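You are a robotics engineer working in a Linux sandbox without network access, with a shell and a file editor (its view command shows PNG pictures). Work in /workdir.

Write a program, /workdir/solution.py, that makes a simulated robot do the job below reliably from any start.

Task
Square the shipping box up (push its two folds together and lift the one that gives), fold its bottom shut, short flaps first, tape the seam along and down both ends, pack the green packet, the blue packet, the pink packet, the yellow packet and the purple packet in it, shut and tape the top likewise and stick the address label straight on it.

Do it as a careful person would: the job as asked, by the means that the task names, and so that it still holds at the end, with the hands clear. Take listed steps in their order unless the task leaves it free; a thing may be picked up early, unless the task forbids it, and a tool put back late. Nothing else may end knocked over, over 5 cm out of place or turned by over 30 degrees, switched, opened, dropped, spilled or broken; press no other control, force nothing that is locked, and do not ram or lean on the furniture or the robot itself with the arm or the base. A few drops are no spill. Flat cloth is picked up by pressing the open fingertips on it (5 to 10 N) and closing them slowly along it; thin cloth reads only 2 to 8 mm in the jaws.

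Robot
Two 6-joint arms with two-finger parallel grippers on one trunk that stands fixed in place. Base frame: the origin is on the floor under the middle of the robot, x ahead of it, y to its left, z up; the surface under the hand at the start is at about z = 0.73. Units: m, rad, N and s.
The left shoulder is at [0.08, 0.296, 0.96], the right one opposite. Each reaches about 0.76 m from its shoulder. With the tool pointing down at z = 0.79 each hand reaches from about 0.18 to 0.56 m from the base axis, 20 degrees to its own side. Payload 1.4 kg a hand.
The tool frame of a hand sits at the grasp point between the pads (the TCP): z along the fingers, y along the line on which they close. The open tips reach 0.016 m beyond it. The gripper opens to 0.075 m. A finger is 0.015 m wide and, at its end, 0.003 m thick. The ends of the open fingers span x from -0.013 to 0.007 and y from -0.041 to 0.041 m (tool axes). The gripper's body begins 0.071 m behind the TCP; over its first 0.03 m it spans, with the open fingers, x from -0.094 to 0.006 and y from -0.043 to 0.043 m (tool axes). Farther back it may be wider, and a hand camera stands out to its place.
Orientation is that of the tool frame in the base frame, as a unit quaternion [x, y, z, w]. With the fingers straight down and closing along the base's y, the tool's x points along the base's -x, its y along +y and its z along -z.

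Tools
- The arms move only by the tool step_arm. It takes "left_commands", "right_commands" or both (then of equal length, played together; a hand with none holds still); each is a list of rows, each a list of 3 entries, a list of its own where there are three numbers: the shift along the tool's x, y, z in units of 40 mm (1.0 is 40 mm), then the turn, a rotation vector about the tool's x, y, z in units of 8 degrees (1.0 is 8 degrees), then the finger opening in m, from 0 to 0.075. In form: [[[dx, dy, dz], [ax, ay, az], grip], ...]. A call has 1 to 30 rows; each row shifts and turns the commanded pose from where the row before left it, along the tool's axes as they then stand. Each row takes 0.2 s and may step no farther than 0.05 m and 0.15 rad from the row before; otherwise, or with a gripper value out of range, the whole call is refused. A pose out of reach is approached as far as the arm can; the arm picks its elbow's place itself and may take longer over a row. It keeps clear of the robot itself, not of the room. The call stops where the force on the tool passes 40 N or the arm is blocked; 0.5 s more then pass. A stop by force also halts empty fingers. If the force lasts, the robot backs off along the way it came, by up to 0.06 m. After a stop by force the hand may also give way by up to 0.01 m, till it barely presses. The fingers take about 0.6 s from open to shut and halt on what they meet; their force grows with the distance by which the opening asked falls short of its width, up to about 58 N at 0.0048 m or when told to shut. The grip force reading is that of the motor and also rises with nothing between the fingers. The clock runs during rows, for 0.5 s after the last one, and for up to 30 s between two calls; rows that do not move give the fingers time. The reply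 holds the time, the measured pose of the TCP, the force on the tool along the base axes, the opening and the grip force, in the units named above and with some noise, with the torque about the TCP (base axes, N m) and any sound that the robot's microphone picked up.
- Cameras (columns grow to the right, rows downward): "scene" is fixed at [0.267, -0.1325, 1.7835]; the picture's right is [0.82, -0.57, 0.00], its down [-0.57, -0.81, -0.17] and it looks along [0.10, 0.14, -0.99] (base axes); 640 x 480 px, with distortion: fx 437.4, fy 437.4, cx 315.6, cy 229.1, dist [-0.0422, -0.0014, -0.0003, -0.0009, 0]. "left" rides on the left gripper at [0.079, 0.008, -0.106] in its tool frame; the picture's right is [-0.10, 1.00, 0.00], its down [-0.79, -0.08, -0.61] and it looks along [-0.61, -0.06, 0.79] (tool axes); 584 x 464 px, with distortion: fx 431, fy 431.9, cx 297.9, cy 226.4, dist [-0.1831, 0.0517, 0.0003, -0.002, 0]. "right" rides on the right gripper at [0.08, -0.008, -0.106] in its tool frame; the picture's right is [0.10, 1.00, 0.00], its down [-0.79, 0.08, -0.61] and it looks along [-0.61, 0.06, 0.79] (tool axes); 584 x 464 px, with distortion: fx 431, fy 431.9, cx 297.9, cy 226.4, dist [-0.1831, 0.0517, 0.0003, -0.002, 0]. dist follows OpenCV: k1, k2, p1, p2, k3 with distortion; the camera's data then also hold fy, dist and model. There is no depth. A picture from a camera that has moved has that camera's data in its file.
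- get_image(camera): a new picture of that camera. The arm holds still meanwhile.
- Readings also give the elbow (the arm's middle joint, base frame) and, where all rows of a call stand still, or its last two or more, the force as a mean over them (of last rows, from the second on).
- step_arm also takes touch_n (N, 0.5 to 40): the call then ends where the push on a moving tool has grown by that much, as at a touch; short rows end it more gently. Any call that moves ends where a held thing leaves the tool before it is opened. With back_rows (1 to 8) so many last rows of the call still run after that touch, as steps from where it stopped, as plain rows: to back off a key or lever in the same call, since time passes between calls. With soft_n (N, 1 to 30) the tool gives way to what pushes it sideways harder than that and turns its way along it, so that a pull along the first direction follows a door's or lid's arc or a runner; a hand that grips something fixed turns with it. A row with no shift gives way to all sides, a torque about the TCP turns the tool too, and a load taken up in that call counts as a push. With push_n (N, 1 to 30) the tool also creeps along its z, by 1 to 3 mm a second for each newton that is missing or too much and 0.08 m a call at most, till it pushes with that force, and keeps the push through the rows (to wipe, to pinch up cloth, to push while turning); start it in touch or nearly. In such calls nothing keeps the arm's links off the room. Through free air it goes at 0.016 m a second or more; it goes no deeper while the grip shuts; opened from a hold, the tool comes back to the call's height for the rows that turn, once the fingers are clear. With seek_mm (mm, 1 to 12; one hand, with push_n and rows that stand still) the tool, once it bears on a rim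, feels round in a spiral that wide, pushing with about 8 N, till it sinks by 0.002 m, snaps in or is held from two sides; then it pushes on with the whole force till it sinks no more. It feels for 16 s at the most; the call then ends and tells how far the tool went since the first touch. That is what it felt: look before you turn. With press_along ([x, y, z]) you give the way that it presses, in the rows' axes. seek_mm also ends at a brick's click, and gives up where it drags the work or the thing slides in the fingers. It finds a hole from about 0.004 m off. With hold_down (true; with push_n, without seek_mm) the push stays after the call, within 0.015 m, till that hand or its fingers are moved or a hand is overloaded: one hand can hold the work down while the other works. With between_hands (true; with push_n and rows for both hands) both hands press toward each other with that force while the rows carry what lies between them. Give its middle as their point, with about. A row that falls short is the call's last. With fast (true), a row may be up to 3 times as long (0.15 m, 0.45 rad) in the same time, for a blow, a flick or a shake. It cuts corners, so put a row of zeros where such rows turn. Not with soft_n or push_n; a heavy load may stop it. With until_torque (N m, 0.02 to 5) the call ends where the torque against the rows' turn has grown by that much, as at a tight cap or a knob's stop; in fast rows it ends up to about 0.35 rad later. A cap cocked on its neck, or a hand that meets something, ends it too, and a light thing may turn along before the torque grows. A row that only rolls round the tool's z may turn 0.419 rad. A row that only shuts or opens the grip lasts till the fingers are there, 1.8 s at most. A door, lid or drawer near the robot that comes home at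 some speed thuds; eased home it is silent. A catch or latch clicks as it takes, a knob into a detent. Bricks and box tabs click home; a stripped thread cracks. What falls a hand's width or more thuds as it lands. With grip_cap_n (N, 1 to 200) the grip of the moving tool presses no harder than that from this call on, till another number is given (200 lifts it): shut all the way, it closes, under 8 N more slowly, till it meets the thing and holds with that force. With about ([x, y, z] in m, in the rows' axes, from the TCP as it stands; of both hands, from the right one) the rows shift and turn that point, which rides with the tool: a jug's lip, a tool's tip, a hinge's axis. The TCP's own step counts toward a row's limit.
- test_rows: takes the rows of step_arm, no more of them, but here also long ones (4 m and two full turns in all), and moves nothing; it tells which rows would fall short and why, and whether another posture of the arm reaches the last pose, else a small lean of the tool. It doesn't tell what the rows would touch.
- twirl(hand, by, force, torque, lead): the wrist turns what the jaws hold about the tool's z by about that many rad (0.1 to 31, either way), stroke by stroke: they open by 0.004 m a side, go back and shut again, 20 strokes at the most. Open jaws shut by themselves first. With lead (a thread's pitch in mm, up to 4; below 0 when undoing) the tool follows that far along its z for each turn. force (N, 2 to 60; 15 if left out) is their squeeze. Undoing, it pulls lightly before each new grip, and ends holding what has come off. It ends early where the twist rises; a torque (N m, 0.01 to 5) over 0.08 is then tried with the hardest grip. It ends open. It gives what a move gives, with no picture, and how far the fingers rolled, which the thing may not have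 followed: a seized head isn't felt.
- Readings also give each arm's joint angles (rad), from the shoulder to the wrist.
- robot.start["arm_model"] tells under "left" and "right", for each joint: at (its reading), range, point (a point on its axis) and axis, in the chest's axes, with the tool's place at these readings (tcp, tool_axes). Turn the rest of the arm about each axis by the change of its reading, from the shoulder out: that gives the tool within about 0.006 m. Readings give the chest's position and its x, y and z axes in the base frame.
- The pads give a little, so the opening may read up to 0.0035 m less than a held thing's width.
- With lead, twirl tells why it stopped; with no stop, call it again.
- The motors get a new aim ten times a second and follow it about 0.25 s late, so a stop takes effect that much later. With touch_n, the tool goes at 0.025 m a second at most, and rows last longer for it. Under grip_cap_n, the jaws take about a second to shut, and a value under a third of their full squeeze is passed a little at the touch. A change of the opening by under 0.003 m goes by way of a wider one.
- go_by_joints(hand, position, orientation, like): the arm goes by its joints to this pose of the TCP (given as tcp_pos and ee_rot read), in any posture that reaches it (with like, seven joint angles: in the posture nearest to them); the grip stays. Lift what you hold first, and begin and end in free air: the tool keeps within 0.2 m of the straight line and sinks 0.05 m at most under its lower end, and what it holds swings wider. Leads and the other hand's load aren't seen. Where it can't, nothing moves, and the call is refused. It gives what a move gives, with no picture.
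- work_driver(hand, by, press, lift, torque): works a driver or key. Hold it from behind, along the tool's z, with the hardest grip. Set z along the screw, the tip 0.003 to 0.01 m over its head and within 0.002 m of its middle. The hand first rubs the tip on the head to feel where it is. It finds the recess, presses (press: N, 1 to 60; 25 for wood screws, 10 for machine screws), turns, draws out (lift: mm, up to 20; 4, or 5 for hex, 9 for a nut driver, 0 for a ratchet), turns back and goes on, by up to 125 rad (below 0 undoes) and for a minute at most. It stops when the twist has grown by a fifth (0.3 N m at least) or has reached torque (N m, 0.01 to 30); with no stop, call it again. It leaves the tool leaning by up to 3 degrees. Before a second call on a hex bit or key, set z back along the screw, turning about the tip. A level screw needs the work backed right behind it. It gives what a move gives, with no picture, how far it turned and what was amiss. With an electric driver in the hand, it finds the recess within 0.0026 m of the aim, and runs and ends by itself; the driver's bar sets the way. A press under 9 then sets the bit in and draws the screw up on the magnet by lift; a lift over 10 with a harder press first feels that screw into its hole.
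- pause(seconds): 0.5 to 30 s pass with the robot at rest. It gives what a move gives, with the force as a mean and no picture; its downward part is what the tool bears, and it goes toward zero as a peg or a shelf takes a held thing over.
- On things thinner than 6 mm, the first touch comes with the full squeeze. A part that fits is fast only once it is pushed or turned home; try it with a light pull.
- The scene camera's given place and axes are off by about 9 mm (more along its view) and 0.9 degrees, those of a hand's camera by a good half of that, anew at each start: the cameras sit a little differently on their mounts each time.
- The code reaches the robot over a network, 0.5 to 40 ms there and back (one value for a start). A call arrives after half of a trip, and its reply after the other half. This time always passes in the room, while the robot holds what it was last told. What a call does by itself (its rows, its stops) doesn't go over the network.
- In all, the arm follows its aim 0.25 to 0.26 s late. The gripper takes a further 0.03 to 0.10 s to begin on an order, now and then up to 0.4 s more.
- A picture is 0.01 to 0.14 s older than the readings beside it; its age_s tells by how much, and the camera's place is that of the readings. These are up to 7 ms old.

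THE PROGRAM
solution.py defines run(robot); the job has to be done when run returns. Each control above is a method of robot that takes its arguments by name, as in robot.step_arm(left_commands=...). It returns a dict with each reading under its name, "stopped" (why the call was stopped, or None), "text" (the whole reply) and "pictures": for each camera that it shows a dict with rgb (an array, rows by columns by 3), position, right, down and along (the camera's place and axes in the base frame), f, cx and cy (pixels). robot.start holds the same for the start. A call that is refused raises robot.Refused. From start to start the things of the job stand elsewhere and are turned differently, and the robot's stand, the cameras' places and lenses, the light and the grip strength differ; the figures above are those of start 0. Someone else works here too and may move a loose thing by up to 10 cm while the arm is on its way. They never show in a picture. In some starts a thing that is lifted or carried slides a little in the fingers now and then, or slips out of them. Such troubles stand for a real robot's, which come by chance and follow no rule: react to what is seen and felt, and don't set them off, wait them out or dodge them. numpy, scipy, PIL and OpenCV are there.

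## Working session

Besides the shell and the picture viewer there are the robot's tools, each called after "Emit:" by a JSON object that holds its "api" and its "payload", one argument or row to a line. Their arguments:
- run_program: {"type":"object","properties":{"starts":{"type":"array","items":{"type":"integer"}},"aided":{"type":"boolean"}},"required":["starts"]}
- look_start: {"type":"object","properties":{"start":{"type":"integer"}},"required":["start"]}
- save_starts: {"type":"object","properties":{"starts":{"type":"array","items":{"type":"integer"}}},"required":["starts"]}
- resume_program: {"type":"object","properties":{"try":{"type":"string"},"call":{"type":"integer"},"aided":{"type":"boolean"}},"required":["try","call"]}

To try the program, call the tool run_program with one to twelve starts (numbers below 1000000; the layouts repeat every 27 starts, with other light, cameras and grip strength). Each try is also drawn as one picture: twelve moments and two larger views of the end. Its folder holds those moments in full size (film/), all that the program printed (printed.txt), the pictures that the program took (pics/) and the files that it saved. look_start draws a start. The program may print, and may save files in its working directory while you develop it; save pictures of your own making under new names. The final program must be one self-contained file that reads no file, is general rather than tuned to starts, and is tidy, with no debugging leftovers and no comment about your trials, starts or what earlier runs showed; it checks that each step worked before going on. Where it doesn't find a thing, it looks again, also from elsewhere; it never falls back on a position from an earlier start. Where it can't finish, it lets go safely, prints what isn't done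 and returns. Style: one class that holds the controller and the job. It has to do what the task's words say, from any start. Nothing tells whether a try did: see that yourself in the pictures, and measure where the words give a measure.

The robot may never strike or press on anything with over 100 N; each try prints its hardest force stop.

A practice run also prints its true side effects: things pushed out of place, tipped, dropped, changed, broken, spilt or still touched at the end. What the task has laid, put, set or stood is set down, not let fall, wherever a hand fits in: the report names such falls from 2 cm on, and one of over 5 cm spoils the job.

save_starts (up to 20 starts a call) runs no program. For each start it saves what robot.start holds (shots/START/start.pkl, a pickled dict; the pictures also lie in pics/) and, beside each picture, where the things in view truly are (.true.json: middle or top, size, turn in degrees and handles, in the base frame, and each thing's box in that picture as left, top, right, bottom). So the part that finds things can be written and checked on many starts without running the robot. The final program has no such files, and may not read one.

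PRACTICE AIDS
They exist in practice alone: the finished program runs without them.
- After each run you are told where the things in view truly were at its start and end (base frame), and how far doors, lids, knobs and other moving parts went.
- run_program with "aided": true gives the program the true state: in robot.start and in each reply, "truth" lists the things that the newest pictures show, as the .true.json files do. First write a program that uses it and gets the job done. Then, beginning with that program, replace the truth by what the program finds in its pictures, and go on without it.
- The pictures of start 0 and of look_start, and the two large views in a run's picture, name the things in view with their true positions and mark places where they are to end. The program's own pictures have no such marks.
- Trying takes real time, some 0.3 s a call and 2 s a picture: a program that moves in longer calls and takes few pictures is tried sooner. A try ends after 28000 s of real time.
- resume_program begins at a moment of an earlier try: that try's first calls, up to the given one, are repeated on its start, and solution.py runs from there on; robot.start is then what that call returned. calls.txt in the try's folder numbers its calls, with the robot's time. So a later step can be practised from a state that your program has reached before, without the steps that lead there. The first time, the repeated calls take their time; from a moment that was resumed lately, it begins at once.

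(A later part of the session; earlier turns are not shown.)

```bash
cd /workdir && cat src/70_pack* src/45_square*
```

```text
    # ---------------------------------------------------------------- packing

    def plan_pick(self, name, hand, pose, tries=100):
        """The best grasp across a packet's width, as upright as may be."""
        (centre, rot), (_, width, height) = pose, PACKETS[name]

        def route(spin, lean, off, side):
            tool = rot @ about(Z, spin + off) @ leaning(lean, side)
            point = centre + Z * (height / 2 - BITE) + tool[:, 2] * [0.008, 0.008, 0]
            return [touch(point + Z * up, tool, width + 0.022) for up in (0.045, 0.0)]

        scenes = [self.blocks(but=[name])] * 2
        return max((self.choose(hand, partial(route, spin), [-35, -18, -12], [52, 18, 12], scenes, first=[0, 0, 0],
                                tries=tries, cost=np.array([0.003, 0.005, 0.01])) for spin in (0, 180)),
                   key=lambda choice: choice.score)

    def plan_place(self, name, hand, held=0.0):
        """A way down into the box till the packet's lowest corner is on its slot, or as little above it as may be, and on to any shove.

        The packet was grasped with the fingers leaning by so much.
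        """
        (middle, frame), size, (*slot, turned) = self.seam(), np.array(PACKETS[name]), SLOTS[name]

        def route(spin, lean, side, yaw, across, hover, first_lean, first_side, last_side, *entry):
            lying, unturned = frame @ about(Z, spin + turned + yaw), frame @ about(Z, spin)
            tool, first, last = (rot @ about(X, s) @ leaning(a, 0)
                                 for rot, a, s in ((lying, lean, side), (lying, first_lean, first_side), (unturned, lean, last_side)))
            corner = -np.sign([lean - held, side, 0]) * size / 2
            tips = np.array([0.008 * np.sin(np.radians(held)), 0, size[2] - BITE])
            point = corner + about(X, side) @ about(Y, held - lean) @ (tips - corner)
            down, over = self.inside(*np.add(slot, [0, across, hover])) + lying @ point, middle + frame @ [*entry, FLAP + 0.05]
            twist = turn_of(first.T @ tool)
            return [touch(over + (down - over) * share, first @ turn(twist * min(1.0, 1.5 * share)), size[1] + 0.008)
                    for share in (0, 0.25, 0.5, 0.78, 1)] + [touch(self.inside(0, *step[:2]), last, step[2]) for step in SHOVES.get(name, ())]

        most, index = np.array([48, 28, 8, 0.004, 0.012, 48, 40, 12, 0.06, 0.04]), np.arange(10)
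        return max((self.choose(hand, partial(route, spin), -most * (index != 4), most, first=held * (index == 0), tries=800,
                                cost=np.array([0.004, 0.003, 0.005, 10, 5, 0.0005, 0.0005, 0.004, 0.3, 0.3])) for spin in (0, 180)),
                   key=lambda choice: choice.score)

    def drag(self, name, worth):
        """Press on a thing, on its roll if it is the gun, and draw it to where its pose is worth most.

        A packet that stands on its side or its end is pushed over instead.
        """
        (centre, rot), scene = self.things[name], self.blocks(but=[name])
        (middle, _, half), standing = SOLIDS[name][name == "gun"], rot[2, 2] < 0.5
        outline = self.edge_points(placed(SOLIDS[name], centre, rot), 0.02)[0] * [1, 1, 0] + Z * (TABLE + 0.02)

        def free(shift):
            gaps = [self.gaps(outline + shift * share, scene).min() for share in np.linspace(0, 1, 7)]
            return min(gaps) > min(0.012, gaps[0] - 0.001) and centre[0] + shift[0] > self.edge + 0.05

        def route(shift, u, v, spin, yaw, lean, last_lean):
            if standing:
                point, press, draw = centre + Z * (centre[2] - TABLE - 0.009) - unit(shift) * (half[2] + 0.015), 0 * Z, 0 * Z
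            else:
                point, press = centre + rot @ (middle + [u, v, half[2]]) - unit(shift) * 0.007, -Z * (9.0 if name == "gun" else 3.5)
                draw = press + unit(shift) * 5 * (name == "gun")
            return [touch(point + shift * share + Z * up, about(Z, yaw) @ about(Y, 180 - lean - (last_lean - lean) * share) @ about(Z, spin),
                          0.0, push) for share, up, push in ((0, 0.025, 0 * Z), (0, 0.003, 0 * Z), (0, 0.001, press), (0.5, 0.001, draw),
                                                             (1, 0.001, draw), (1, 0.001, 0 * Z), (1, 0.025, 0 * Z))]

        shifts = [rot[:, 2] * length for length in (0.055, -0.055)] if standing else [
            about(Z, yaw) @ X * length for length in (0.04, 0.08, 0.12, 0.17) for yaw in range(0, 360, 20)]
        shifts = [shift for shift in shifts if (standing or shift[0] < 0.05) and free(shift)]
        worths = [min(worth((centre + shift, rot)), 1.0) - np.linalg.norm(shift) for shift in shifts]
        plans = []
        for k in np.argsort(worths)[::-1][:12]:
            for hand in self.free_hands():
                ahead, (u, v, _) = heading(centre - ARM_ROOT * [1, SIDE[hand], 1]), np.multiply(half, [0.45, 0.2, 0])
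                plan = self.choose(hand, partial(route, shifts[k]), [-u, -v, -180, ahead - 60, 0, 0], [u, v, 180, ahead + 60, 65, 65],
                                   tries=250, cost=np.array([4, 8, 0, 0, 0, 0]))
                plans.append((min(plan.score, 0.6), worths[k], hand, plan, shifts[k]))
            if max(plan[0] for plan in plans) >= 0.6:
                break
        score, _, hand, plan, shift = max(plans, key=lambda plan: plan[:2], default=(0,) * 5)
        self.check(score > 0.25, "the %s is out of reach" % NAMES[name])
        self.approach(name, **{hand: plan})
        self.things[name] = (centre + shift, rot)
        self.move(0.025, **{hand: plan.route[1:3]})
        self.move(0.06, **{hand: plan.route[3:]})
        self.take_stock(name)

    def grasp(self, name, hand, pick):
        """Grasp a packet and lift it."""
        self.approach(name, **{hand: pick})
        self.move(0.06, **{hand: pick.route[1]})
        self.fingers(3, dict(grip_cap_n=22), **{hand: 0.0})
        self.check(abs(self.state[hand + "_finger_gap"] - PACKETS[name][1]) < 0.008, "the fingers have missed the " + NAMES[name])
        (centre, rot), (tcp, tool) = self.things[name], self.pose(hand)
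        corners = np.array([(u, v, w) for u in (-1, 0, 1) for v in (-1, 1) for w in (-1, 1)]) * PACKETS[name] / 2 @ rot.T + centre
        self.holding[hand], self.way_back = name, pick.route
        self.cargo[hand] = np.c_[(corners - tcp) @ tool, np.zeros((len(corners), 2))]
        self.move(0.08, **{hand: pick.route[0]._replace(opening=0.0)})

    def set_down(self, hand, route):
        """Set a packet down along a route, and open the fingers."""
        self.travel(hand, self.posture(hand, *route[0][:2]))
        way_in = [way._replace(opening=0.0) for way in route]
        self.move(0.12, **{hand: way_in[:-1]})
        self.check(self.state[hand + "_finger_gap"] > 0.015, "a packet has slipped out of the fingers")
        self.move(0.04, **{hand: way_in[-1]})
        self.let_go(hand)
        self.move(0.1, 2, dict(grip_cap_n=200), **{hand: route[-1]})

    def in_box(self, name):
        return np.all(np.abs((self.things[name][0] - self.box.centre) @ self.box.rot)[:2] < (LENGTH / 2, WIDTH / 2))

    def pack_room(self):
        """How well the box stands for packing: across the robot's front, where both hands reach down into it."""
        off = np.abs([self.box.centre[0] - 0.355, self.box.centre[1] - 0.09, heading(self.seam()[1][:, 0]) - 79]) / [0.03, 0.06, 8]
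        return 1.5 - 0.5 * off.max()

    def slot(self, name):
        """The pose that a packet is to have in the box."""
        along, across, height, turned = SLOTS[name]
        across = np.sign(across) * ((WIDTH - PACKETS[name][1]) / 2 - 0.002) if name in SHOVES else across
        return self.inside(along, across, height + PACKETS[name][2] / 2), self.seam()[1] @ about(Z, turned)

    def choose_pick(self, name):
        """The hand that best takes a packet into the box, and its grasp. One that is out of reach is first drawn nearer."""
        places = {hand: self.plan_place(name, hand).score for hand in HANDS}
        hands = [hand for hand in HANDS if places[hand] > np.clip(max(places.values()) - 0.05, 0.05, 0.35)]
        self.check(hands, "there is no way into the box for the " + NAMES[name])
        for drags in range(6):
            if self.things[name][1][2, 2] < 0.5:
                self.drag(name, lambda pose: -np.linalg.norm(pose[0][:2] - [0.4, 0]))
                continue
            picks = {hand: self.plan_pick(name, hand, self.things[name]) for hand in hands}
            hand = max(hands, key=lambda hand: min(picks[hand].score, places[hand] + 0.2))
            if picks[hand].score > 0.5 or drags >= 4 or self.in_box(name):
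                return hand, picks[hand]
            self.drag(name, lambda pose: max(self.plan_pick(name, hand, pose, tries=24).score for hand in hands))
        raise Setback("the %s doesn't lie flat" % NAMES[name])

    def fetch(self, name, hand, pick):
        """Carry a packet into its slot."""
        route = self.plan_place(name, hand, pick.values[0]).route
        way_in, shove = route[:5], route[5:]
        self.park(OTHER[hand])
        self.grasp(name, hand, pick)
        self.set_down(hand, way_in)
        self.things[name] = self.slot(name)
        if shove:
            self.move(0.08, 2, **{hand: [way_in[3], shove[0]]})
            self.move(0.05, 2, **{hand: shove[1:-1]})
        self.move(0.14, **{hand: (shove[-1:] or way_in[3:4]) + way_in[2::-1]})
        self.park(hand)

    def pack(self, name):
        """See a packet into the box. The flaps may hide it there; then it counts as packed if it isn't anywhere else."""
        self.take_stock()
        if not self.packed and not self.in_box(name):
            self.bring_box([0.32, 0.05, 68], [0.4, 0.2, 90], (0.35, 0.09, 80), self.pack_room, self.plan_short)
        if name in self.lost:
            with suppress(*[Setback] * int(self.in_box(name))):
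                self.take_stock(name)
        if not self.in_box(name):
            self.fetch(name, *self.choose_pick(name))
        elif np.linalg.norm(self.things[name][0] - self.slot(name)[0]) > 0.02 and name not in self.lost and self.things[name][1][2, 2] > 0.5:
            hand, pick = self.choose_pick(name)
            if pick.score > 0.2:
                self.fetch(name, hand, pick)
        self.lost.add(name)
        self.follow(name, [self.look("scene")], 0.0)
        self.lost.discard(name)
        self.check(self.in_box(name), "the %s isn't in the box" % NAMES[name])
        centre, rot = self.things.pop(name)
        self.packed[name] = (self.box.rot.T @ (centre - self.box.centre), self.box.rot.T @ rot)

    # ---------------------------------------------------------------- squaring

    @staticmethod
    def fold_frame(box):
        """The point on the table under the lying box's left fold, and axes that run ahead, to the left and up."""
        frame = about(Z, heading(box.rot[:, 0]) - 90)
        return np.r_[box.centre[:2], TABLE] + frame @ Y * (LENGTH + WIDTH * np.cos(np.radians(box.skew))) / 2, frame

    def on_folds(self, box, skew, tilt, force=0.0, out=0.0, lifts=(0.0045, 0.0045), down=0.0):
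        """Waypoints for shut fingertips that push the two folds together, with the box so skewed and its front wall so tilted.

        As it opens, the box is drawn toward the middle, where the right arm can follow it.
        """
        origin, frame = self.fold_frame(box)
        left = LENGTH * np.array([0, np.cos(np.radians(tilt)), np.sin(np.radians(tilt))])
        right = WIDTH * np.array([0, -np.cos(np.radians(skew - tilt)), np.sin(np.radians(skew - tilt))])
        drawn = np.clip(origin[1] - 0.3, 0, 0.115) * np.clip((skew - max(30, box.skew)) / 60, 0, 1)
        hinge, apart, opened = origin - frame @ Y * (LENGTH + drawn), unit(left - right), np.clip((skew - 20) / 100, 0, 1.1)
        return dict(left=touch(hinge + frame @ (left + apart * [1, 1, 0] * out + Z * lifts[0]),
                               frame @ leaning(10, -27 - 13 * opened, 15), 0.0, -frame @ apart * force - Z * down),
                    right=touch(hinge + frame @ (right - apart * out + Z * lifts[1]),
                                frame @ leaning(24 - 4 * opened, 29 + opened, -18), 0.0, frame @ apart * force - Z * down))

    def plan_square(self, box, but=()):
        """How well both arms can follow the folds of a lying box."""
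        ways, skew = partial(self.on_folds, box), box.skew * (box.skew > 20)
        steps = [ways(skew, 0, 0, 0.02 if skew else 0.012, (0.03, 0.03)), ways(skew, 0), ways(max(skew, 38), 14), ways(75, 19),
                 ways(135, 33), ways(88, 0.7, 0, 0.035)]
        scenes = [self.blocks(but=["box", *but])] * len(steps)
        return {hand: Choice(*self.rate(hand, [step[hand] for step in steps], scenes), None) for hand in HANDS}

    def lay_out(self):
        """Bring the flat box to where it can be squared, with the gun out of the way."""
        def states(x, y, yaw):
            return self.slid(x, y, yaw + 90 - heading(self.box.rot[:, 0]))

        def room(*values):
            way = states(*values)
            squared = self.lying_box(*way[-1].centre[:2], values[2], 90)
            return min(self.box_room(way, ["gun"]), self.box_room([squared], ["gun"]),
                       *(choice.score for choice in self.plan_square(way[-1], ["gun"]).values()))

        low, high = np.array([0.31, 0.13, -15]), np.array([0.44, 0.29, 15])
        for lenience in (0.25, 0.35, 0.45):
            here = (*self.box.centre[:2], heading(self.box.rot[:, 0]) - 90)
            values = self.best_of(lambda floor, *values: (room(*values), None, None), low, high, (0.385, 0.2, 0), 200,
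                                  cost=[0.3, 0.6, 0.3] / (high - low)).values
            stay = room(*here) > min(room(*values), 0.9) - lenience and np.all((low - 0.015 < here) & (here < high + 0.015))
            way = states(*(here if stay else values))
            self.stow_gun(max(self.fold_frame(box)[0][1] for box in way) + 0.08)
            if stay:
                return
            self.slide_flat(way)

    def slide_flat(self, states):
        """Press on the flat box with both hands and draw it over the table."""
        start, end = self.fold_frame(states[0]), self.fold_frame(states[-1])

        def route(x, y, *angles):
            draw = unit(end[0] - start[0] + (end[1] - start[1]) @ [x, y, 0] + 1e-9) * 2.2 - Z * 3.5
            return [touch(origin + frame @ [x, y, z], frame @ leaning(*angles), 0.0, push) for (origin, frame), z, push in (
                (start, 0.04, 0 * Z), (start, 0.018, 0 * Z), (start, 0.009, -3.5 * Z), (start, 0.009, draw), (end, 0.009, draw),
                (end, 0.009, -2 * Z), (end, 0.04, 0 * Z))]

        scenes, cost = [self.blocks(but=["box"])] * 7, np.array([2, 2, 0, 0, 0])
        choices = dict(left=self.choose("left", route, [-0.09, -0.1, 0, -20, -40], [0.0, -0.03, 40, 30, 40], scenes,
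                                        first=[-0.03, -0.04, 15, 0, 0], cost=cost),
                       right=self.choose("right", route, [-0.09, -0.37, 0, -20, -40], [0.0, -0.24, 40, 30, 40], scenes,
                                         first=[-0.03, -0.28, 15, 20, 0], cost=cost))
        self.approach("box", **choices)
        self.box, self.maybe = states[-1], []
        for part, speed in ((slice(1, 2), 0.08), (slice(2, 3), 0.02), (slice(3, None), 0.05)):
            self.move(speed, **{hand: choice.route[part] for hand, choice in choices.items()})
        self.take_stock()

    def span(self):
        return np.linalg.norm(self.tips("left") - self.tips("right"))

    def pop_open(self, ways, height):
        """Push the flat box's folds together and lift them till the walls give. The right fingertip goes so high on its fold."""
        self.move_both(0.02, [ways(0, 0, 0, 0.012, (0.002, 0.002), 2)])
        level = np.array([self.tips(hand)[2] for hand in HANDS]) - TABLE + [0.0, height]
        lifted = partial(ways, 0, 0, out=0.003, lifts=level + [0.03, 0.026])
        self.move_both(0.02, [ways(0, 0, 0, 0.012, level + 0.001), ways(0, 0, 1, 0.003, level), ways(0, 0, 5, 0.003, level)])
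        for speed, force in ((0.04, 7), (0.1, 12)):
            if self.span() > 0.395:
                self.move_both(speed, [lifted(force)])
        before = self.span()
        if before > 0.395:
            self.move_both(0.06, [lifted(27)] * 2 + [ways(27, 11, 22), ways(38, 14, 11)])
            if 0.33 < self.span() < before - 0.008:
                return True
            if self.span() > 0.33:
                self.move_both(0.06, [ways(0, 0, 5, 0.003, level + 0.01), ways(0, 0, 2, 0.003, level + 0.001), ways(0, 0, 0, 0.014, level + 0.003)])
        self.move_both(0.08, [ways(0, 0, 0, 0.014, (0.04, 0.04))])
        return False

    def open_box(self, height):
        """Open the box far beyond square and hold it there till the creases have set, so that it springs back to square."""
        self.approach("box", **self.plan_square(self.box))
        box, ways = self.box, partial(self.on_folds, self.box)
        self.maybe = [self.lying_box(*np.mean([way.place[:2] for way in ways(skew, 0).values()], 0), heading(box.rot[:, 0]) - 90, skew)
                      for skew in (2, 30, 50, 70, 110, 90)]
        if box.skew > 20:
            self.move_both(0.04, [ways(box.skew, 0, 0, 0.015), ways(box.skew, 0, 3), ways(box.skew + 5, 10, 4)])
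        elif not self.pop_open(ways, height):
            return
        self.move_both(0.09, [ways(*step) for step in ((55, 16, 6), (75, 19, 4), (95, 23, 3), (115, 28, 3), (135, 33, 4))
                              if step[0] > box.skew + 10])
        self.state = self.robot.pause(seconds=8)
        self.move_both(0.09, [ways(120, 26, 2), ways(108, 17, 1.5), ways(96, 6, 1), ways(90, 0.7, 0.3), ways(88, 0.7, 0, 0.035),
                              ways(88, 0.7, 0, 0.035, (0.025, 0.025))])
        self.box = self.maybe.pop()

    def square(self):
        """Square the box up; it ends lying on its front wall."""
        self.take_stock()
        for height in (0.006, 0.0075, 0.0045, 0.006):
            if self.box.skew > 82 or abs(self.box.rot[2, 2]) > 0.5:
                return
            if self.box.skew < 20:
                self.lay_out()
            self.open_box(height)
            self.take_stock()
        self.check(self.box.skew > 82, "the box doesn't stay square")
```

```bash
cd /workdir && grep -E "SETBACK|STEP|APPROACH" runs/057_start24/log.txt | cut -c1-220 | head -70; echo; grep -E "SETBACK|STEP|APPROACH" runs/057_start20/log.txt | cut -c1-220 | head -70; cat dev/lg.sh
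```

```text
#0 STEP 0 finding the things t=0 cpu=0
#58 STEP 1 squaring the box t=71 cpu=20
#59 APPROACH take_gun gun left 1.00 [ 20.     0.48   0.   -30.  ]
#72 APPROACH slide_flat box left 1.00 [-0.03 -0.04 15.    0.    0.  ] right 1.00 [-0.03 -0.28 15.   20.    0.  ]
#82 APPROACH slide_flat box left 1.00 [-0.03 -0.04 15.    0.    0.  ] right 1.00 [-0.03 -0.28 15.   20.    0.  ]
#92 APPROACH slide_flat box left 1.00 [-0.03 -0.04 15.    0.    0.  ] right 1.00 [-0.03 -0.28 15.   20.    0.  ]
#102 APPROACH open_box box left 1.50  right 1.24 
#115 SETBACK no free way for the left arm find_way < travel < park < take_stock < take_stock < square < stand_on_top
#120 APPROACH open_box box left 1.50  right 1.50 
#131 APPROACH open_box box left 1.50  right 1.50 
#142 APPROACH open_box box left 1.50  right 1.50 
#153 APPROACH open_box box left 1.50  right 1.50 
#164 SETBACK the box doesn't stay square square < stand_on_top
#168 APPROACH open_box box left 1.50  right 1.50 
#179 APPROACH open_box box left 1.50  right 1.50 
#190 APPROACH open_box box left 1.50  right 1.50 
#201 APPROACH open_box box left 1.50  right 1.50 
#212 SETBACK the box doesn't stay square square < stand_on_top
#216 APPROACH open_box box left 1.50  right 1.50 
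#227 APPROACH open_box box left 1.50  right 1.50 
#238 APPROACH open_box box left 1.50  right 1.50 
#249 APPROACH open_box box left 1.50  right 1.50 
#260 SETBACK the box doesn't stay square square < stand_on_top
#264 APPROACH open_box box left 1.50  right 1.50 
#275 APPROACH open_box box left 1.50  right 1.50 
#286 APPROACH open_box box left 1.50  right 1.50 
#297 APPROACH open_box box left 1.50  right 1.50 
#305 APPROACH carry_box box left 1.00 [-94.87  33.94  28.88] right 1.00 [-120.     28.1    22.61]
#319 STEP 2 sealing the bottom t=858 cpu=186
#320 APPROACH fold_short box right 1.00 [136.91  19.97  56.9   60.    20.73  45.   -23.51  -2.2 ] left 1.00 [120.    34.16  40.    44.16  15.72 -38.44  -5.77  -2.76]
#324 SETBACK stopped in row 27 (left hand): the force on the tool passed its limit at 43 N (the readings are from after the stop); the commanded pose is now the measured one heed_stop < send < move < fold_short < seal
#332 APPROACH steer box left 1.00 [  0.03 -46.65]
#342 APPROACH steer box left 1.00 [ -0.06 -36.08]
#352 APPROACH steer box left 1.00 [  0.02 -56.8 ]
#362 APPROACH steer box right 1.00 [  0.01 -56.52]
#372 SETBACK the box doesn't get to its place bring_box < fold_short < seal
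#376 APPROACH fold_short box right 1.00 [166.37  -3.09  57.65  42.74  22.43  10.99  -4.4   -4.45] left 1.00 [135.98  25.02  40.    32.71  18.13 -36.26  -7.45  -7.73]
#415 SETBACK the box isn't in sight take_stock < take_stock < fold_short < seal
#445 APPROACH steer box right 1.00 [ -0.06 -33.36]
#481 SETBACK the box isn't in sight take_stock < take_stock < steer < bring_box < seal
#502 APPROACH steer box left 1.00 [  0.01 -60.  ]
#537 APPROACH fold_long box right 0.86 [ 0.07 54.   49.03 81.24 17.23] left 0.76 [127.22 -37.54  70.    60.    25.63   6.09   8.74  30.  ]
#540 SETBACK not where it was: box confirm < approach < approach < fold_long < seal
#556 APPROACH steer box left 1.00 [  0.06 -29.88]
#559 SETBACK not where it was: box confirm < approach < approach < steer < bring_box < seal
#584 APPROACH steer box left 1.00 [  0.02 -29.67]
#587 SETBACK not where it was: box confirm < approach < approach < steer < bring_box < seal
#591 STEP 3 putting the gun back t=1672 cpu=536
#592 APPROACH take_gun gun left 1.00 [20.]
#608 APPROACH take_gun gun left 1.00 [20.]
#624 STEP 4 clearing the hands t=1722 cpu=547

#0 STEP 0 finding the things t=0 cpu=0
#58 STEP 1 squaring the box t=71 cpu=15
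#59 APPROACH take_gun gun left 1.00 [ 19.76   0.51   0.01 -32.42]
#72 APPROACH slide_flat box left 1.00 [-0.03 -0.04 15.    0.    0.  ] right 1.00 [-0.03 -0.28 15.   20.    0.  ]
#82 APPROACH open_box box left 1.50  right 1.50 
#97 APPROACH carry_box box right 1.00 [ 64.86 -31.44  19.86] left 0.69 [101.15 -35.7  -42.  ]
#104 STEP 2 sealing the bottom t=203 cpu=40
#105 APPROACH fold_short box right 1.00 [158.29  17.85  62.09  53.25  26.19  26.45  -0.35   3.22] left 1.00 [149.16  21.72  55.37  51.59  14.25 -45.   -16.87  -3.09]
#116 APPROACH steer box right 1.00 [ -0.05 -46.27]
#124 APPROACH fold_long box right 0.70 [ 0.08 54.   42.   64.17 15.06] left 0.79 [87.81  7.47 54.43 60.   10.96 -1.29 21.26 18.18]
#135 APPROACH take_gun gun left 1.23 
#163 SETBACK stopped in row 11 (left hand): the force on the tool passed its limit at 40 N (the readings are from after the stop); the commanded pose is now the measured one heed_stop < send < move < roll_tape < tape_sea
#177 APPROACH fold_long box right 0.79 [ 0.08 53.99 43.62 67.75 12.58] left 0.79 [127.83 -32.38  54.95  60.     4.76  14.24  20.81  12.59]
#189 APPROACH take_gun gun left 1.22 
#222 STEP 3 laying the tape gun down t=522 cpu=125
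#230 STEP 4 turning the box over t=545 cpu=126
#231 APPROACH carry_box box left 1.00 [-107.64  -21.68   36.39] right 1.00 [-20.4   22.66  22.59]
#241 APPROACH carry_box box right 1.00 [88.53  0.09 19.54] left 1.00 [145.64  30.14  23.83]
#248 STEP 5 packing the green packet t=597 cpu=137
#249 APPROACH steer box left 1.00 [-0.08 -9.12]
#258 APPROACH grasp green left 0.71 [52.   15.13  5.69]
#274 STEP 6 packing the blue packet t=666 cpu=159
#305 SETBACK the box isn't in sight take_stock < take_stock < pack
#340 SETBACK the box isn't in sight take_stock < take_stock < pack
#375 SETBACK the box isn't in sight take_stock < take_stock < pack
#410 SETBACK the box isn't in sight take_stock < take_stock < pack
#445 SETBACK the box isn't in sight take_stock < take_stock < pack
#480 SETBACK the box isn't in sight take_stock < take_stock < pack
#515 SETBACK the box isn't in sight take_stock < take_stock < pack
#519 STEP 7 putting the gun back t=1219 cpu=293
#520 APPROACH take_gun gun left 1.00 [20.]
#536 STEP 8 clearing the hands t=1245 cpu=300
#!/bin/bash
# lg.sh run start from to [grep -v pattern]
awk -v a=$3 -v b=$4 '{n=substr($1,2)+0; if(n>=a&&n<=b)print}' /workdir/runs/$1_start$2/log.txt | grep -v "seen 0.0" | grep -vE "${5:-@@}" | sed -E 's/\[ +/[/g; s/\. / /g; s/\.\]/]/g; s/ +/ /g; s/0\.([0-9]{2,3})/.\1/g' | cut -c1-${W:-210}
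```

```bash
cd /workdir && cat src/50_turn* src/60_gun*
```

```text
    # ---------------------------------------------------------------- turning the box

    def rolled(self, pair, x, y, bearing):
        """States of the box as it is lifted, rolled a quarter turn away and set down, with its axis on a new bearing."""
        box, axis = self.box, self.box.rot[:, int(pair == LONG)]
        axis = axis * np.sign(axis[1])
        return [self.set_on_table(box._replace(centre=box.centre + ([x, y, 0] - box.centre) * share,
                                               rot=about(Z, (bearing - heading(axis)) * share) @ about(axis, 90 * share) @ box.rot), lift)
                for share, lift in zip(ROLLING, LIFTS)]

    def plan_roll(self, pair, states):
        """Routes that hold the box between two walls as in a lathe: open fingertips drive it and shut ones are a pivot.

        Till flaps keep the box square, the driving fingertips have to lie across the creases.
        """
        scenes, raised = [self.blocks(state) for state in states], 0.015 * (pair == LONG and abs(self.box.rot[2, 2]) < 0.5)
        grips = {hand: [(centre + rot @ [0, raised, CARD / 2 + 0.025 * (k in (0, len(states) - 1))], rot)
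                        for k, (centre, rot, _) in enumerate(self.panels(state)[self.side_for(hand, pair)] for state in states)]
                 for hand in HANDS}

        def drive(hand, spin, *leans):
            return [touch(point, rot @ about(Z, spin) @ about(Y, 180 + np.interp(share, [0, 1], leans)), OPEN)
                    for (point, rot), share in zip(grips[hand], ROLLING)]

        def pivot(hand, spin, across, down):
            return [touch(point, about(Z, heading(-rot[:, 2]) + across) @ about(Y, 90 + down) @ about(Z, spin), 0.0)
                    for point, rot in grips[hand]]

        plans = []
        for driver in HANDS:
            resting = self.choose(OTHER[driver], partial(pivot, OTHER[driver]), [-110, -35, 0], [110, 35, 40], scenes, tries=200)
            for spin, play in ((90, 30), (-90, 30)) if pair == SHORT else ((0, 60), (-110, 60), (110, 60)):
                plans.append({OTHER[driver]: resting, driver: self.choose(
                    driver, partial(drive, driver), [spin - play, -42, -42], [spin + play, 42, 42], scenes, tries=150)})
                if plans[-1][driver].score >= min(resting.score, 0.9):
                    break
            if min(choice.score for choice in plans[-1].values()) > 0.9:
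                break
        return max(plans, key=lambda plan: min(choice.score for choice in plan.values()))

    def roll_box(self, pair, first):
        """Roll the box a quarter turn, to a place near a first choice."""
        _, values, choices = self.find_spot(lambda *values: self.box_room(self.rolled(pair, *values)),
                                            lambda *values: self.plan_roll(pair, self.rolled(pair, *values)),
                                            [0.31, 0.08, first[2] - 15], [0.45, 0.26, first[2] + 15], first)
        self.carry_box(choices, self.rolled(pair, *values)[-1])

    def carry_box(self, choices, result):
        """Squeeze the box between both hands and take it along their routes."""
        self.approach("box", **choices)
        self.box, self.maybe = result, [self.box]
        routes = {hand: choice.route for hand, choice in choices.items()}
        pressed = {hand: [way._replace(push=unit(far.place + far.rot[:, 2] * 0.015 - way.place - way.rot[:, 2] * 0.015) * SQUEEZE)
                          for way, far in zip(routes[hand], routes[OTHER[hand]])] for hand in HANDS}
        self.move(0.04, **{hand: [routes[hand][1], pressed[hand][1]] for hand in HANDS})
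        self.move(0.08, **{hand: route[2:-1] for hand, route in pressed.items()})
        self.move(0.05, **{hand: route[-2:] for hand, route in routes.items()})
        self.take_stock()

    def stand_on_top(self):
        """Turn the squared box till its bottom is up."""
        self.square()
        if self.box.rot[2, 2] > -0.5:
            self.roll_box(SHORT, (0.38, 0.15, 90))
        self.check(self.box.rot[2, 2] < -0.5, "the box hasn't turned")

    def turn_over(self):
        """Turn the box onto an end wall and on till it stands on its bottom."""
        self.take_stock()
        if self.box.rot[2, 2] < -0.5:
            self.roll_box(LONG, (0.39, 0.16, 107))
        if abs(self.box.rot[2, 2]) < 0.5:
            self.roll_box(LONG, (0.38, 0.11, 115))
        self.check(self.box.rot[2, 2] > 0.5, "the box hasn't turned")

    def plan_steer(self, states):
        """The best route for either hand that pinches an upright long flap and slides the box."""
        states = [states[0], *states, states[-1]]
        scenes, plans = [self.blocks(state) for state in states], []

        def route(index, spin, along, lean):
            return [touch(centre + rot @ [along, FLAP / 2 - depth, 0], axes(-rot[:, 1], rot[:, 2] * spin) @ about(Y, lean), 0.04)
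                    for (centre, rot, _), depth in zip((self.upper_flap(state, index) for state in states), [-0.025] + [0.02] * 5 + [-0.025])]

        for hand in HANDS:
            for index in LONG:
                plans += [(hand, self.choose(hand, partial(route, index, spin), [-0.08, -60], [0.08, 60], scenes, tries=40)) for spin in (1, -1)]
        return dict([max(plans, key=lambda plan: plan[1].score)])

    def steer(self, x, y, swing):
        """Slide the box to a place, swinging it round: by an upright long flap, or else between both hands."""
        if self.flap_angle(LONG) > 20:
            states = self.slid(x, y, swing, ROLLING)
            return self.carry_box(self.plan_roll(LONG, states), states[-1])
        states = self.slid(x, y, swing)
        (hand, choice), = self.plan_steer(states).items()
        if choice.score < 0.5:
            states = self.slid(*states[2].centre[:2], swing / 2)
            (hand, choice), = self.plan_steer(states).items()
        self.approach("box", **{hand: choice})
        self.box, self.maybe = states[-1], states[:-1:2]
        self.move(0.07, **{hand: choice.route[1]})
        self.fingers(4, **{hand: 0.0})
        self.move(0.1, wait=1, **{hand: [way._replace(opening=0.0) for way in choice.route[2:-1]]})
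        self.fingers(3, **{hand: 0.04})
        self.move(0.1, **{hand: choice.route[-1]})
        self.take_stock()

    def bring_box(self, low, high, first, fit, plan):
        """Steer the box to a place and a heading of its seam where it has room and is fit for the work, unless it is so already.

        fit() rates the box's place quickly and plan() finds routes for it. Returns those for the place it ends in.
        """
        def states(x, y, bearing):
            return self.slid(x, y, bearing - heading(self.seam()[1][:, 0]))

        def there(rate, *values):
            with self.supposing(states(*values)[-1]):
                return rate()

        def room(x, y, bearing):
            return min(self.box_room(states(x, y, bearing)), there(fit, x, y, bearing),
                       *(there(fit, x + off, y, bearing + askew) + 0.35 for off in (-0.007, 0.007) for askew in (-2, 2)))

        wanted = 0.6
        for _ in range(4):
            if fit() > wanted:
                choices = plan()
                if min(choice.score for choice in choices.values()) > wanted:
                    return choices
            score, first, _ = self.find_spot(room, partial(there, plan), low, high, first)
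            wanted = min(wanted, score - 0.25)
            self.check(score > 0, "there is no room to work on the box")
            self.steer(*first[:2], first[2] - heading(self.seam()[1][:, 0]))
        raise Setback("the box doesn't get to its place")

    # ---------------------------------------------------------------- the tape gun

    @staticmethod
    def gun_grasp(lean, backward):
        """The TCP and the tool's axes in the gun's frame."""
        return touch(HANDLE, leaning(lean, 0, 180 * backward))[:2]

    def hold_gun(self, place, tool):
        """Note that the left hand holds the gun, with its TCP and its axes so in the gun's frame."""
        ring = np.array([(np.cos(a), np.sin(a), 0) for a in np.arange(0, 6.28, 0.524)])
        outline = np.vstack([ROLL + ring * ROLL_RADIUS, [(0.1, -0.05, 0), (0.127, -0.026, 0), (-0.02, -0.035, 0)]])
        points = np.vstack([outline + Z * GUN_HEIGHT, outline - Z * GUN_HEIGHT])
        want = np.minimum(BERTH, 0.06 * np.linalg.norm((points - ROLLER)[:, :2], axis=1))
        balls = np.vstack([np.c_[points, 0 * want, want], [(*ROLLER + Z * z, ROLLER_RADIUS, 0) for z in (-0.018, 0.018)],
                           [(u, -0.0175, 0, 0.016, 0.01) for u in (-0.14, -0.11, -0.08)]])
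        balls[:, :3] = (balls[:, :3] - place) @ tool
        self.gun_hold, self.holding["left"], self.cargo["left"] = (place, tool), "gun", balls
        self.load["left"] = (GUN_MASS, (GUN_BALANCE - place) @ tool)

    def gun_way(self, place, rot, point=np.zeros(3), push=np.zeros(3)):
        """The waypoint that brings a point of the held gun to a place, pushing there."""
        arm = rot @ (point - self.gun_hold[0])
        return Way(place - arm, rot @ self.gun_hold[1], 0.0, np.r_[push, cross(arm, push)])

    def gun_pose(self):
        place, tool = self.pose("left")
        rot = tool @ self.gun_hold[1].T
        return place - rot @ self.gun_hold[0], rot

    def sight_gun(self, tolerance):
        """See from the rim of its roll and the foot of its handle how the gun has slid in the jaws.

        Returns how far that has shifted the roller, and notes it if it is more than a tolerance.
        """
        view, (centre, rot), (place, tool) = self.look("left"), self.gun_pose(), self.gun_hold
        red, blue, _ = np.moveaxis(self.colours(view) - self.grey["left"], -1, 0) / 0.6
        outward = spun(2, np.radians(np.linspace(160, 235, 16)))[:, :, 0]
        edges = (np.clip(-blue, 0, 1), RIM + outward * RIM_RADIUS, outward), (np.clip(red + blue, 0, 1), FOOT, X)
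        slip, spread = np.zeros(4), np.array([0.1, 0.006, 0.0007, 0.003])
        for share in (1, 0.4, 0.15, 0.05):
            slips = slip + self.random.normal(0, share, (4000, 4)) * spread

            def seen(image, points):
                slid = place + slips[:, None, 1:] + (points - place) @ spun(1, -slips[:, 0])
                return self.sample(image, self.project(view, centre + slid @ rot.T)).mean(1)

            contrast = np.mean([[seen(image, points - out * step) - seen(image, points + out * step) for image, points, out in edges]
                                for step in (0.0003, 0.0008, 0.0016)], 0)
            best = np.argmax(contrast.sum(0) - 0.02 * ((slips / spread) ** 2).sum(1))
            slip = slips[best]
        pivot = spun(1, slip[0])
        shift = np.linalg.norm((pivot - UPRIGHT) @ (ROLLER - place) + slip[1:]) * (contrast[0, best] > 0.3)
        if shift > tolerance:
            self.hold_gun(place - slip[1:] @ pivot, pivot.T @ tool)
        return shift

    def plan_grasps(self, *grasps, floor=-np.inf):
        """The route through grasps of the gun, each from above; they are given as its pose, a lean and whether it is backward."""
        route = [Way(centre + rot @ place + Z * height, rot @ tool, 0.05)
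                 for (centre, rot), *grasp in grasps for place, tool in [self.gun_grasp(*grasp)] for height in (0.07, 0.0)]
        return self.rate("left", route, [self.blocks(but=["gun"])] * len(route), None, floor)

    def take_gun(self, choice):
        """Grasp the gun by its handle and lift it."""
        self.approach("gun", left=choice)
        centre, rot = self.things["gun"]
        self.move(0.08, left=choice.route[1])
        self.fingers(5, left=0.0)
        self.check(0.015 < self.state["left_finger_gap"] < 0.028, "the fingers have missed the gun's handle")
        place, tool = self.pose("left")
        place, tool = rot.T @ (place - centre), rot.T @ tool
        self.hold_gun(np.array([place[0], HANDLE[1], place[2]]), axes(tool[:, 2] * [1, 0, 1], Y * tool[1, 1]))
        self.move(0.05, left=self.gun_way(centre + Z * 0.06, rot))

    def lay_gun(self, centre, rot):
        self.travel("left", self.posture("left", *self.gun_way(centre + Z * 0.07, rot)[:2]), speed=0.15)
        self.move(0.06, left=self.gun_way(centre + Z * 0.016, rot))
        self.move(0.02, left=self.gun_way(centre - Z * 0.002, rot))
        centre, rot = self.gun_pose()
        self.things["gun"] = np.r_[centre[:2], HEIGHTS["gun"]], about(Z, heading(rot[:, 0]))
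        self.let_go("left")
        self.fingers(2, left=0.0)
        self.fingers(4, left=0.05)
        place, tool = self.target("left")
        self.move(0.08, left=Way(place + Z * 0.07, tool))

    def gun_reach(self, pose):
        """How well the hand can grasp the gun if it lies so."""
        return max(self.plan_grasps((pose, lean, backward))[0] for backward, leans in LEANS.items() for lean in np.linspace(*leans, 4))

    def ready_grasp(self):
        return Choice(*self.plan_grasps((self.things["gun"], BACKWARD_LEAN, True)), None)

    def stow_gun(self, left_of):
        """See that the gun lies to the left of a line and, if that can be, so that the hand can take it backward for taping."""
        def outline(pose):
            return self.edge_points(placed(SOLIDS["gun"], *pose), 0.025)[0]

        def pose(x, y, yaw):
            centre, rot = np.array([x, 0.0, HEIGHTS["gun"]]), about(Z, yaw)
            return centre + Y * (left_of + y - outline((centre, rot))[:, 1].min()), rot

        def judge(ready, backward, floor, lean, *values):
            there = pose(*values)
            room = min(self.clearance(placed(SOLIDS["gun"], *there), ["gun"]), (outline(there)[:, 0].min() - self.edge) / BERTH)
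            score, route, path = self.plan_grasps((self.things["gun"], lean, backward), (there, lean, backward),
                                                  *[(there, BACKWARD_LEAN, True)] * ready, floor=np.inf if room < floor else floor)
            return min(score, room), route, path

        if "gun" in self.lost:
            self.take_stock("gun")
        if self.gun_reach(self.things["gun"]) < 0.4:
            self.drag("gun", self.gun_reach)
        clear = outline(self.things["gun"])[:, 1].min() > left_of - 0.025
        if clear and self.ready_grasp().score > 0.5:
            return
        for ready, backward in ((True, False), (True, True), (False, False), (False, True))[:2 if clear else 4]:
            least, most = LEANS[backward]
            choice = self.best_of(partial(judge, ready, backward), [least, 0.33, 0, -100], [most, 0.58, 0.08, 30], [20, 0.48, 0, -30], 400)
            if choice.score > 0.35:
                self.take_gun(choice)
                self.lay_gun(*pose(*choice.values[1:]))
                return
        self.check(clear, "there is no place for the gun")

    def return_gun(self):
        """Put the gun back where it lay."""
        def judge(backward, floor, lean):
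            return self.plan_grasps((self.things["gun"], lean, backward), (self.gun_home, lean, backward), floor=floor)

        for _ in range(4):
            self.take_stock("gun")
            (centre, rot), (home, home_rot) = self.things["gun"], self.gun_home
            if np.linalg.norm(centre - home) < 0.02 and np.linalg.norm(turn_of(rot @ home_rot.T)) < 0.2:
                return
            choice = max((self.best_of(partial(judge, backward), [least], [most], [20], 30) for backward, (least, most) in LEANS.items()),
                         key=lambda choice: choice.score)
            if choice.score > 0.2:
                self.take_gun(choice)
                self.lay_gun(*self.gun_home)
            else:
                self.stow_gun(self.box.centre[1] + 0.25)
        raise Setback("the gun doesn't get back to its place")
```

```bash
cd /workdir && W=230 dev/lg.sh 057 20 144 166 | head -70; echo ......; W=230 dev/lg.sh 057 20 248 280 | head -110
```

```text
#144 travel 349.4 |l [.208 .026 1.172] e[0 0 5] 0.7d F[1 -1 -0] g21.7/52 
#146 SIGHT shift 1.4 turned -0.1 true piv -0.4 roller off [-4 -4 5]
#147 tape_seam 352.9 |l [.206 .027 1.065] e[-1 -0 3] 0.8d F[0 -1 -0] g21.7/52 
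#147 T box [.372 .112 .866] d[2 2 -0] rot[0 -0 -0] skew 92 90 90 90 90 gun slip [-5 -4 6] roller [-149 -2 -52]
#148 tape_seam 354.9 |l [.22 .031 1.065] e[-0 -2 3] 0.7d F[6 3 0] g21.7/52 heard: rip
#148 T box [.372 .112 .866] d[2 2 -0] rot[-0 -0 -0] skew 92 90 90 90 90 gun slip [-4 -1 6] roller [-135 -4 -52]
#149 tape_seam 356.8 |l [.223 .032 1.104] e[3 -1 3] 1.3d F[5 4 -0] g21.7/52 heard: rip
#149 T box [.375 .115 .866] d[5 4 -0] rot[0 -0 -1] skew 92 90 90 90 90 gun slip [-4 -1 6] roller [-130 -5 -13]
#150 tape_seam 359.6 |l [.248 .045 1.133] e[0 -3 2] 0.9d F[-2 4 1] g21.7/51 
#150 T box [.375 .115 .866] d[5 4 -0] rot[0 -0 -1] skew 92 90 90 90 90 gun slip [-3 -3 6] roller [-103 -4 17]
#151 tape_seam 361.3 |l [.249 .047 1.125] e[1 -1 -4] 1.3d F[-2 2 -5] g21.7/52 heard: rip
#151 T box [.375 .115 .866] d[5 4 -0] rot[0 -0 -1] skew 92 90 90 90 90 gun slip [-6 -2 5] roller [-100 2 8]
#152 tape_seam 362.8 |l [.284 .064 1.126] e[-3 -3 -3] 1.6d F[-2 4 -4] g21.7/52 heard: rip
#152 T box [.375 .115 .866] d[5 4 -0] rot[0 -0 -1] skew 92 90 90 90 90 gun slip [-5 -2 4] roller [-68 1 9]
#154 SIGHT shift 1.6 turned 0.0 true piv -0.7 roller off [-6 -1 3]
#155 tape_seam 364.8 |l [.285 .065 1.126] e[-2 -3 -3] 1.5d F[-2 3 -5] g21.7/52 
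#155 T box [.375 .115 .866] d[5 4 -0] rot[0 -0 -1] skew 92 90 90 90 90 gun slip [-6 -1 4] roller [-67 1 9]
#156 tape_seam 368.6 |r [.429 .056 .928] e[1 0 -1] 0.8d F[0 0 -15] g0.0/40 
#156 T box [.375 .115 .866] d[5 4 -0] rot[-0 -0 -1] skew 92 90 90 90 90 gun slip [-5 -1 4] roller [-67 0 9]
#157 tape_seam 375.1 |l [.533 .189 1.097] e[-3 -3 3] 0.9d F[4 1 -3] g21.7/52 heard: rip, rip, rip, rip
#157 T box [.375 .115 .866] d[5 4 -0] rot[-0 -0 -1] skew 92 90 90 90 90 gun slip [-3 -0 4] roller [69 -0 11]
#158 tape_seam 376.4 |l [.566 .207 1.078] e[-2 -2 -1] 0.5d F[4 0 -1] g21.7/52 
#158 T box [.375 .115 .866] d[5 4 -0] rot[-0 -0 -1] skew 92 90 90 90 90 gun slip [-2 0 4] roller [83 1 11]
#159 tape_seam 378.0 |l [.592 .219 1.079] e[-1 -2 -0] 0.7d F[4 1 -2] g21.7/52 heard: rip
#159 T box [.375 .115 .866] d[5 4 -0] rot[-0 -0 -1] skew 92 90 90 90 90 gun slip [-2 1 4] roller [112 -0 11]
#160 tape_seam 380.5 |l [.615 .232 1.063] e[-2 -1 14] 2.8d F[-0 0 1] g21.7/52 
#160 T box [.375 .115 .866] d[5 4 -0] rot[-0 -0 -1] skew 92 90 90 90 90 gun slip [-1 -1 4] roller [144 -1 -10]
#161 tape_seam 382.4 |l [.61 .227 1.055] e[-3 -4 6] 1.9d F[-7 -1 -1] g21.7/52 heard: rip
#161 T box [.375 .115 .866] d[5 4 -0] rot[-0 -0 -1] skew 92 90 90 90 90 gun slip [-4 -6 6] roller [135 -1 -15]
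#162 tape_seam 384.3 |l [.612 .228 1.018] e[-1 -4 7] 1.2d F[-8 -1 -3] g21.7/52 heard: rip
#162 T box [.375 .115 .866] d[5 4 -0] rot[-0 -0 -1] skew 92 90 90 90 90 gun slip [-4 -6 5] roller [136 -3 -51]
#163 tape_seam 387.4 |l [.556 .201 1.058] e[8 2 4] 3.2d F[-6 -0 -1] g21.7/52 stopped in row 11 (left hand): the force on the tool passed its limit at 40 N (the readings are from after the stop); the commanded pose is now the measu
#163 T box [.375 .115 .866] d[5 4 -0] rot[-0 -0 -1] skew 92 90 90 90 90 gun slip [-3 -4 6] roller [154 -2 -55]
#163 SETBACK stopped in row 11 (left hand): the force on the tool passed its limit at 40 N (the readings are from after the stop); the commanded pose is now the measured one heed_stop < send < move < roll_tape < tape_seam < seal
#163 RECOVER True False
#164 recover 389.4 |l [.556 .201 1.057] e[-0 -0 -1] 0.1d F[0 -0 0] g21.7/52 |r [.428 .059 .935] e[-1 -1 -2] 0.6d F[0 0 1] g20.2/0 
#164 T box [.375 .115 .866] d[5 4 -0] rot[-0 -0 -1] skew 92 90 90 90 90 gun slip [-4 -4 6]
#165 back_off 390.7 |l [.547 .221 1.059] e[0 -0 -17] 2.8d F[-0 1 3] g21.7/52 
#165 T box [.37 .113 .866] d[-0 2 -0] rot[-0 -0 -0] skew 92 90 90 90 90 gun slip [-3 -3 4]
#166 back_off 392.0 |r [.432 .04 .952] e[-1 -2 -11] 2.0d F[-0 -1 3] g20.2/0 
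#166 T box [.37 .113 .866] d[-0 2 -0] rot[-0 -0 -0] skew 92 90 90 90 90 gun slip [-3 -3 4]
......
#248 see box 1 0.0 SURE merit 2.00 seen .87 off [8 -2 0] err [2 1 -0] rot[-0 0 -0] skew 90/92
#248 see box 1 0.0 no merit .99 seen .60 off [0 0 -0] err [8 51 71] rot[33 -84 -4] skew 90/92
#248 T box [.385 .107 .783] d[-2 -1 0] rot[0 -0 0] skew 92 1 -0 -0 1
#248 STEP 5 packing the green packet t=597 cpu=137
#249 see box 1 0.0 SURE merit 1.99 seen .88 off [-0 -0 0] err [2 1 -0] rot[-0 0 -0] skew 90/92
#249 see box 1 .01 SURE merit 2.01 seen .89 off [-0 -0 0] err [2 1 -0] rot[-0 0 -0] skew 90/92
#249 T box [.385 .107 .783] d[-2 -1 0] rot[0 -0 0] skew 92 1 -0 -0 1
#249 SPOT bring_box 1.00 [.371 .089 79.664] room 1.00 {'right': 1.0, 'left': 1.0} 0.8s
#249 APPROACH steer box left 1.00 [-.08 -9.12]
#250 travel 605.7 |l [.426 .219 .96 ] e[2 1 1] 0.4d F[0 -0 -0] g40.1/0 
#251 see box 1 0.0 SURE merit 2.29 seen .93 off [-2 -1 0] err [0 0 -0] rot[-0 -0 0] skew 90/92
#252 steer 608.3 |l [.423 .219 .913] e[-1 1 -1] 0.3d F[0 -0 -1] g40.1/0 
#252 T box [.385 .107 .782] d[14 18 0] rot[-0 0 -56] skew 92 1 -0 -0 1
#253 steer 609.9 |l [.423 .219 .912] e[-1 1 -2] 0.7d F[0 0 -0] g2.8/52 
#253 T box [.385 .108 .782] d[14 18 0] rot[-0 0 -56] skew 92 1 -0 -0 1
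#254 steer 613.0 |l [.286 .184 .913] e[-14 4 -1] 4.3d F[2 -0 -1] g2.6/52 
#254 T box [.344 .087 .783] d[-27 -2 1] rot[0 1 -4] skew 92 1 -0 3 1
#255 steer 614.5 |l [.292 .181 .913] e[-8 1 -1] 1.7d F[1 0 -0] g39.4/0 
#255 T box [.344 .087 .782] d[-27 -2 0] rot[-0 -0 -4] skew 92 1 -0 1 1
#256 steer 615.7 |l [.299 .18 .961] e[-1 -1 2] 0.6d F[0 0 -0] g39.4/0 
#256 T box [.345 .087 .782] d[-26 -2 -0] rot[-0 -0 -4] skew 92 1 -0 1 1
#257 see box 1 0.0 no merit 1.13 seen .85 off [-5 -10 0] err [21 -8 0] rot[0 0 1] skew 90/92
#257 see box 1 0.0 no merit .51 seen .90 off [8 -3 0] err [51 17 0] rot[0 0 -58] skew 90/92
#257 see box 1 0.0 no merit .75 seen .92 off [-2 -13 0] err [33 -2 0] rot[0 0 -19] skew 90/92
#257 see box 1 .01 SURE merit 2.06 seen .84 off [-28 -4 0] err [-2 -2 0] rot[0 0 1] skew 90/92
#257 see box 1 .01 no merit .64 seen .89 off [-30 -9 0] err [13 12 0] rot[0 0 -45] skew 90/92
#257 see box 1 .01 SURE merit 1.92 seen .89 off [-36 -13 0] err [-1 -2 0] rot[0 0 1] skew 90/92
#257 T box [.345 .087 .782] d[2 2 -0] rot[-0 -0 -1] skew 92 1 -0 1 1
#257 PLACE green left held 0 .53 [3.638 3.234 .997 .001 .006 39.699 7.221 1.691 -.035 .005]
#257 PLACE green right held 0 .48 [4.135 .346 .543 -.002 .01 46.958 -24.817 -7.216 .05 .023]
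#257 PLACE green left held 52 .09 [-.668 -.987 -.001 0 .003 -14.151 40 12 .048 -.04 ]
#258 travel 631.1 |r [.242 -.411 1.064] e[1 -1 3] 0.6d F[0 -1 -1] g0.0/36 
#258 APPROACH grasp green left .71 [52 15.13 5.69]
#259 travel 637.1 |l [.705 .266 .801] e[-4 0 -2] 1.6d F[2 -0 1] g71.6/0 
#262 see green 2 0.0 no merit 1.47 seen .40 off [-1 0 0] err [-2 1 0] 0
#262 see green 2 .01 no merit 1.47 seen .40 off [-1 0 0] err [-2 1 0] 0
#262 see box 1 0.0 SURE merit 2.18 seen .97 off [2 0 0] err [1 -2 -0] rot[0 0 0] skew 90/92
#263 grasp 640.8 |l [.713 .266 .764] e[5 1 6] 1.5d F[-0 -0 -1] g71.6/0 
#263 T box [.345 .087 .782] d[2 2 0] rot[-0 -0 -1] skew 92 1 -0 1 1
#264 grasp 643.3 |l [.714 .266 .764] e[6 0 7] 1.6d F[1 -0 -1] g51.8/19 
#264 T box [.345 .087 .782] d[2 2 0] rot[-0 -0 -1] skew 92 1 -0 1 1
#265 grasp 644.4 |l [.702 .266 .792] e[-7 1 -11] 2.2d F[2 -0 1] g51.8/19 
#265 T box [.345 .087 .782] d[2 2 0] rot[-0 -0 -1] skew 92 1 -0 1 1 green in hand [5 -10 16] yaw -54 tilt 3
#266 travel 649.0 |l [.383 .122 .981] e[-1 1 -1] 0.9d F[-2 0 3] g51.7/19 
#267 set_down 652.0 |l [.374 .058 .856] e[32 -11 21] 7.5d F[-3 0 -5] g50.2/20 
#267 T box [.269 .087 .778] d[-74 2 -4] rot[-2 -13 9] skew 92 1 -0 1 19 green in hand [7 1 23] yaw -98 tilt 54
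#268 set_down 653.8 |l [.379 .038 .826] e[51 -16 34] 12.3d F[-5 0 -4] g50.3/20 
#268 T box [.266 .082 .779] d[-77 -3 -3] rot[-1 -9 7] skew 92 1 -0 1 25 green in hand [5 4 23] yaw -91 tilt 50
#269 set_down 654.9 |l [.383 .036 .828] e[55 -18 35] 13.2d F[-5 0 -4] g57.5/0 
#269 T box [.267 .082 .78 ] d[-76 -4 -3] rot[-1 -9 7] skew 92 1 -0 1 26
#270 fetch 657.0 |l [.391 .06 .822] e[22 -19 20] 7.2d F[-1 2 -2] g0.0/37 
#270 T box [.265 .086 .779] d[-78 1 -3] rot[-1 -8 10] skew 92 1 -0 1 22
#271 fetch 659.4 |l [.42 .056 .816] e[72 -27 48] 19.2d F[-11 0 -0] g73.3/0 
#271 T box [.262 .086 .778] d[-81 0 -4] rot[-1 -8 9] skew 92 1 -0 1 18
#272 fetch 662.3 |l [.384 .122 .981] e[1 1 -0] 0.4d F[-1 -0 1] g58.1/0 
#272 T box [.285 .073 .787] d[-58 -12 5] rot[-3 -20 9] skew 92 1 -0 2 10 gr[19 -105 9] 10/0
#273 travel 666.1 |l [.292 .386 1.088] e[1 -3 -1] 1.1d F[-0 -0 0] g58.1/0 
#274 see green 1 0.0 no merit -.54 seen .91 off [0 0 0] err [-104 33 7] -10
#274 see green 1 .01 no merit -.52 seen .45 off [-24 27 0] err [-128 60 7] -10
#274 see green 1 0.5 no merit 1.27 seen .63 off [134 -36 0] err [30 -3 0] -1
#274 see green 1 0.5 SURE merit 1.60 seen .80 off [125 -38 0] err [21 -5 9] 2
#274 see green 1 0.5 no merit 1.31 seen .74 off [124 -50 0] err [20 -16 24] 2
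#274 STEP 6 packing the blue packet t=666 cpu=159
#275 see box 1 0.0 no merit .53 seen .97 off [0 -13 0] err [58 -1 -5] rot[1 21 1] skew 90/92
#275 see box 1 .01 no merit 1.34 seen .90 off [-57 -11 0] err [1 1 -5] rot[1 21 2] skew 90/92
#275 see box 1 .15 no merit 1.57 seen .86 off [-58 -12 0] err [-0 1 -5] rot[1 21 2] skew 90/92
#276 see box 1 0.0 no merit .51 seen .97 off [1 -13 0] err [59 -1 -5] rot[1 21 1] skew 90/92
#276 see box 1 .01 no merit 1.30 seen .90 off [-57 -11 0] err [1 1 -5] rot[1 21 2] skew 90/92
#276 see box 1 .15 no merit 1.58 seen .86 off [-58 -12 0] err [-0 1 -5] rot[1 21 2] skew 90/92
#278 travel 677.8 |l [.279 .163 .912] e[-1 -2 1] 0.6d F[3 -0 -2] g58.1/0 
#280 see box 2 0.0 no merit .55 seen .97 off [1 -14 0] err [58 -2 -5] rot[2 21 1] skew 90/92
#280 see box 2 .01 no merit 1.26 seen .90 off [-57 -12 0] err [-1 -0 -5] rot[2 21 1] skew 90/92
#280 see box 2 .15 no merit 1.39 seen .86 off [-57 -13 0] err [-1 -1 -5] rot[2 21 1] skew 90/92
```

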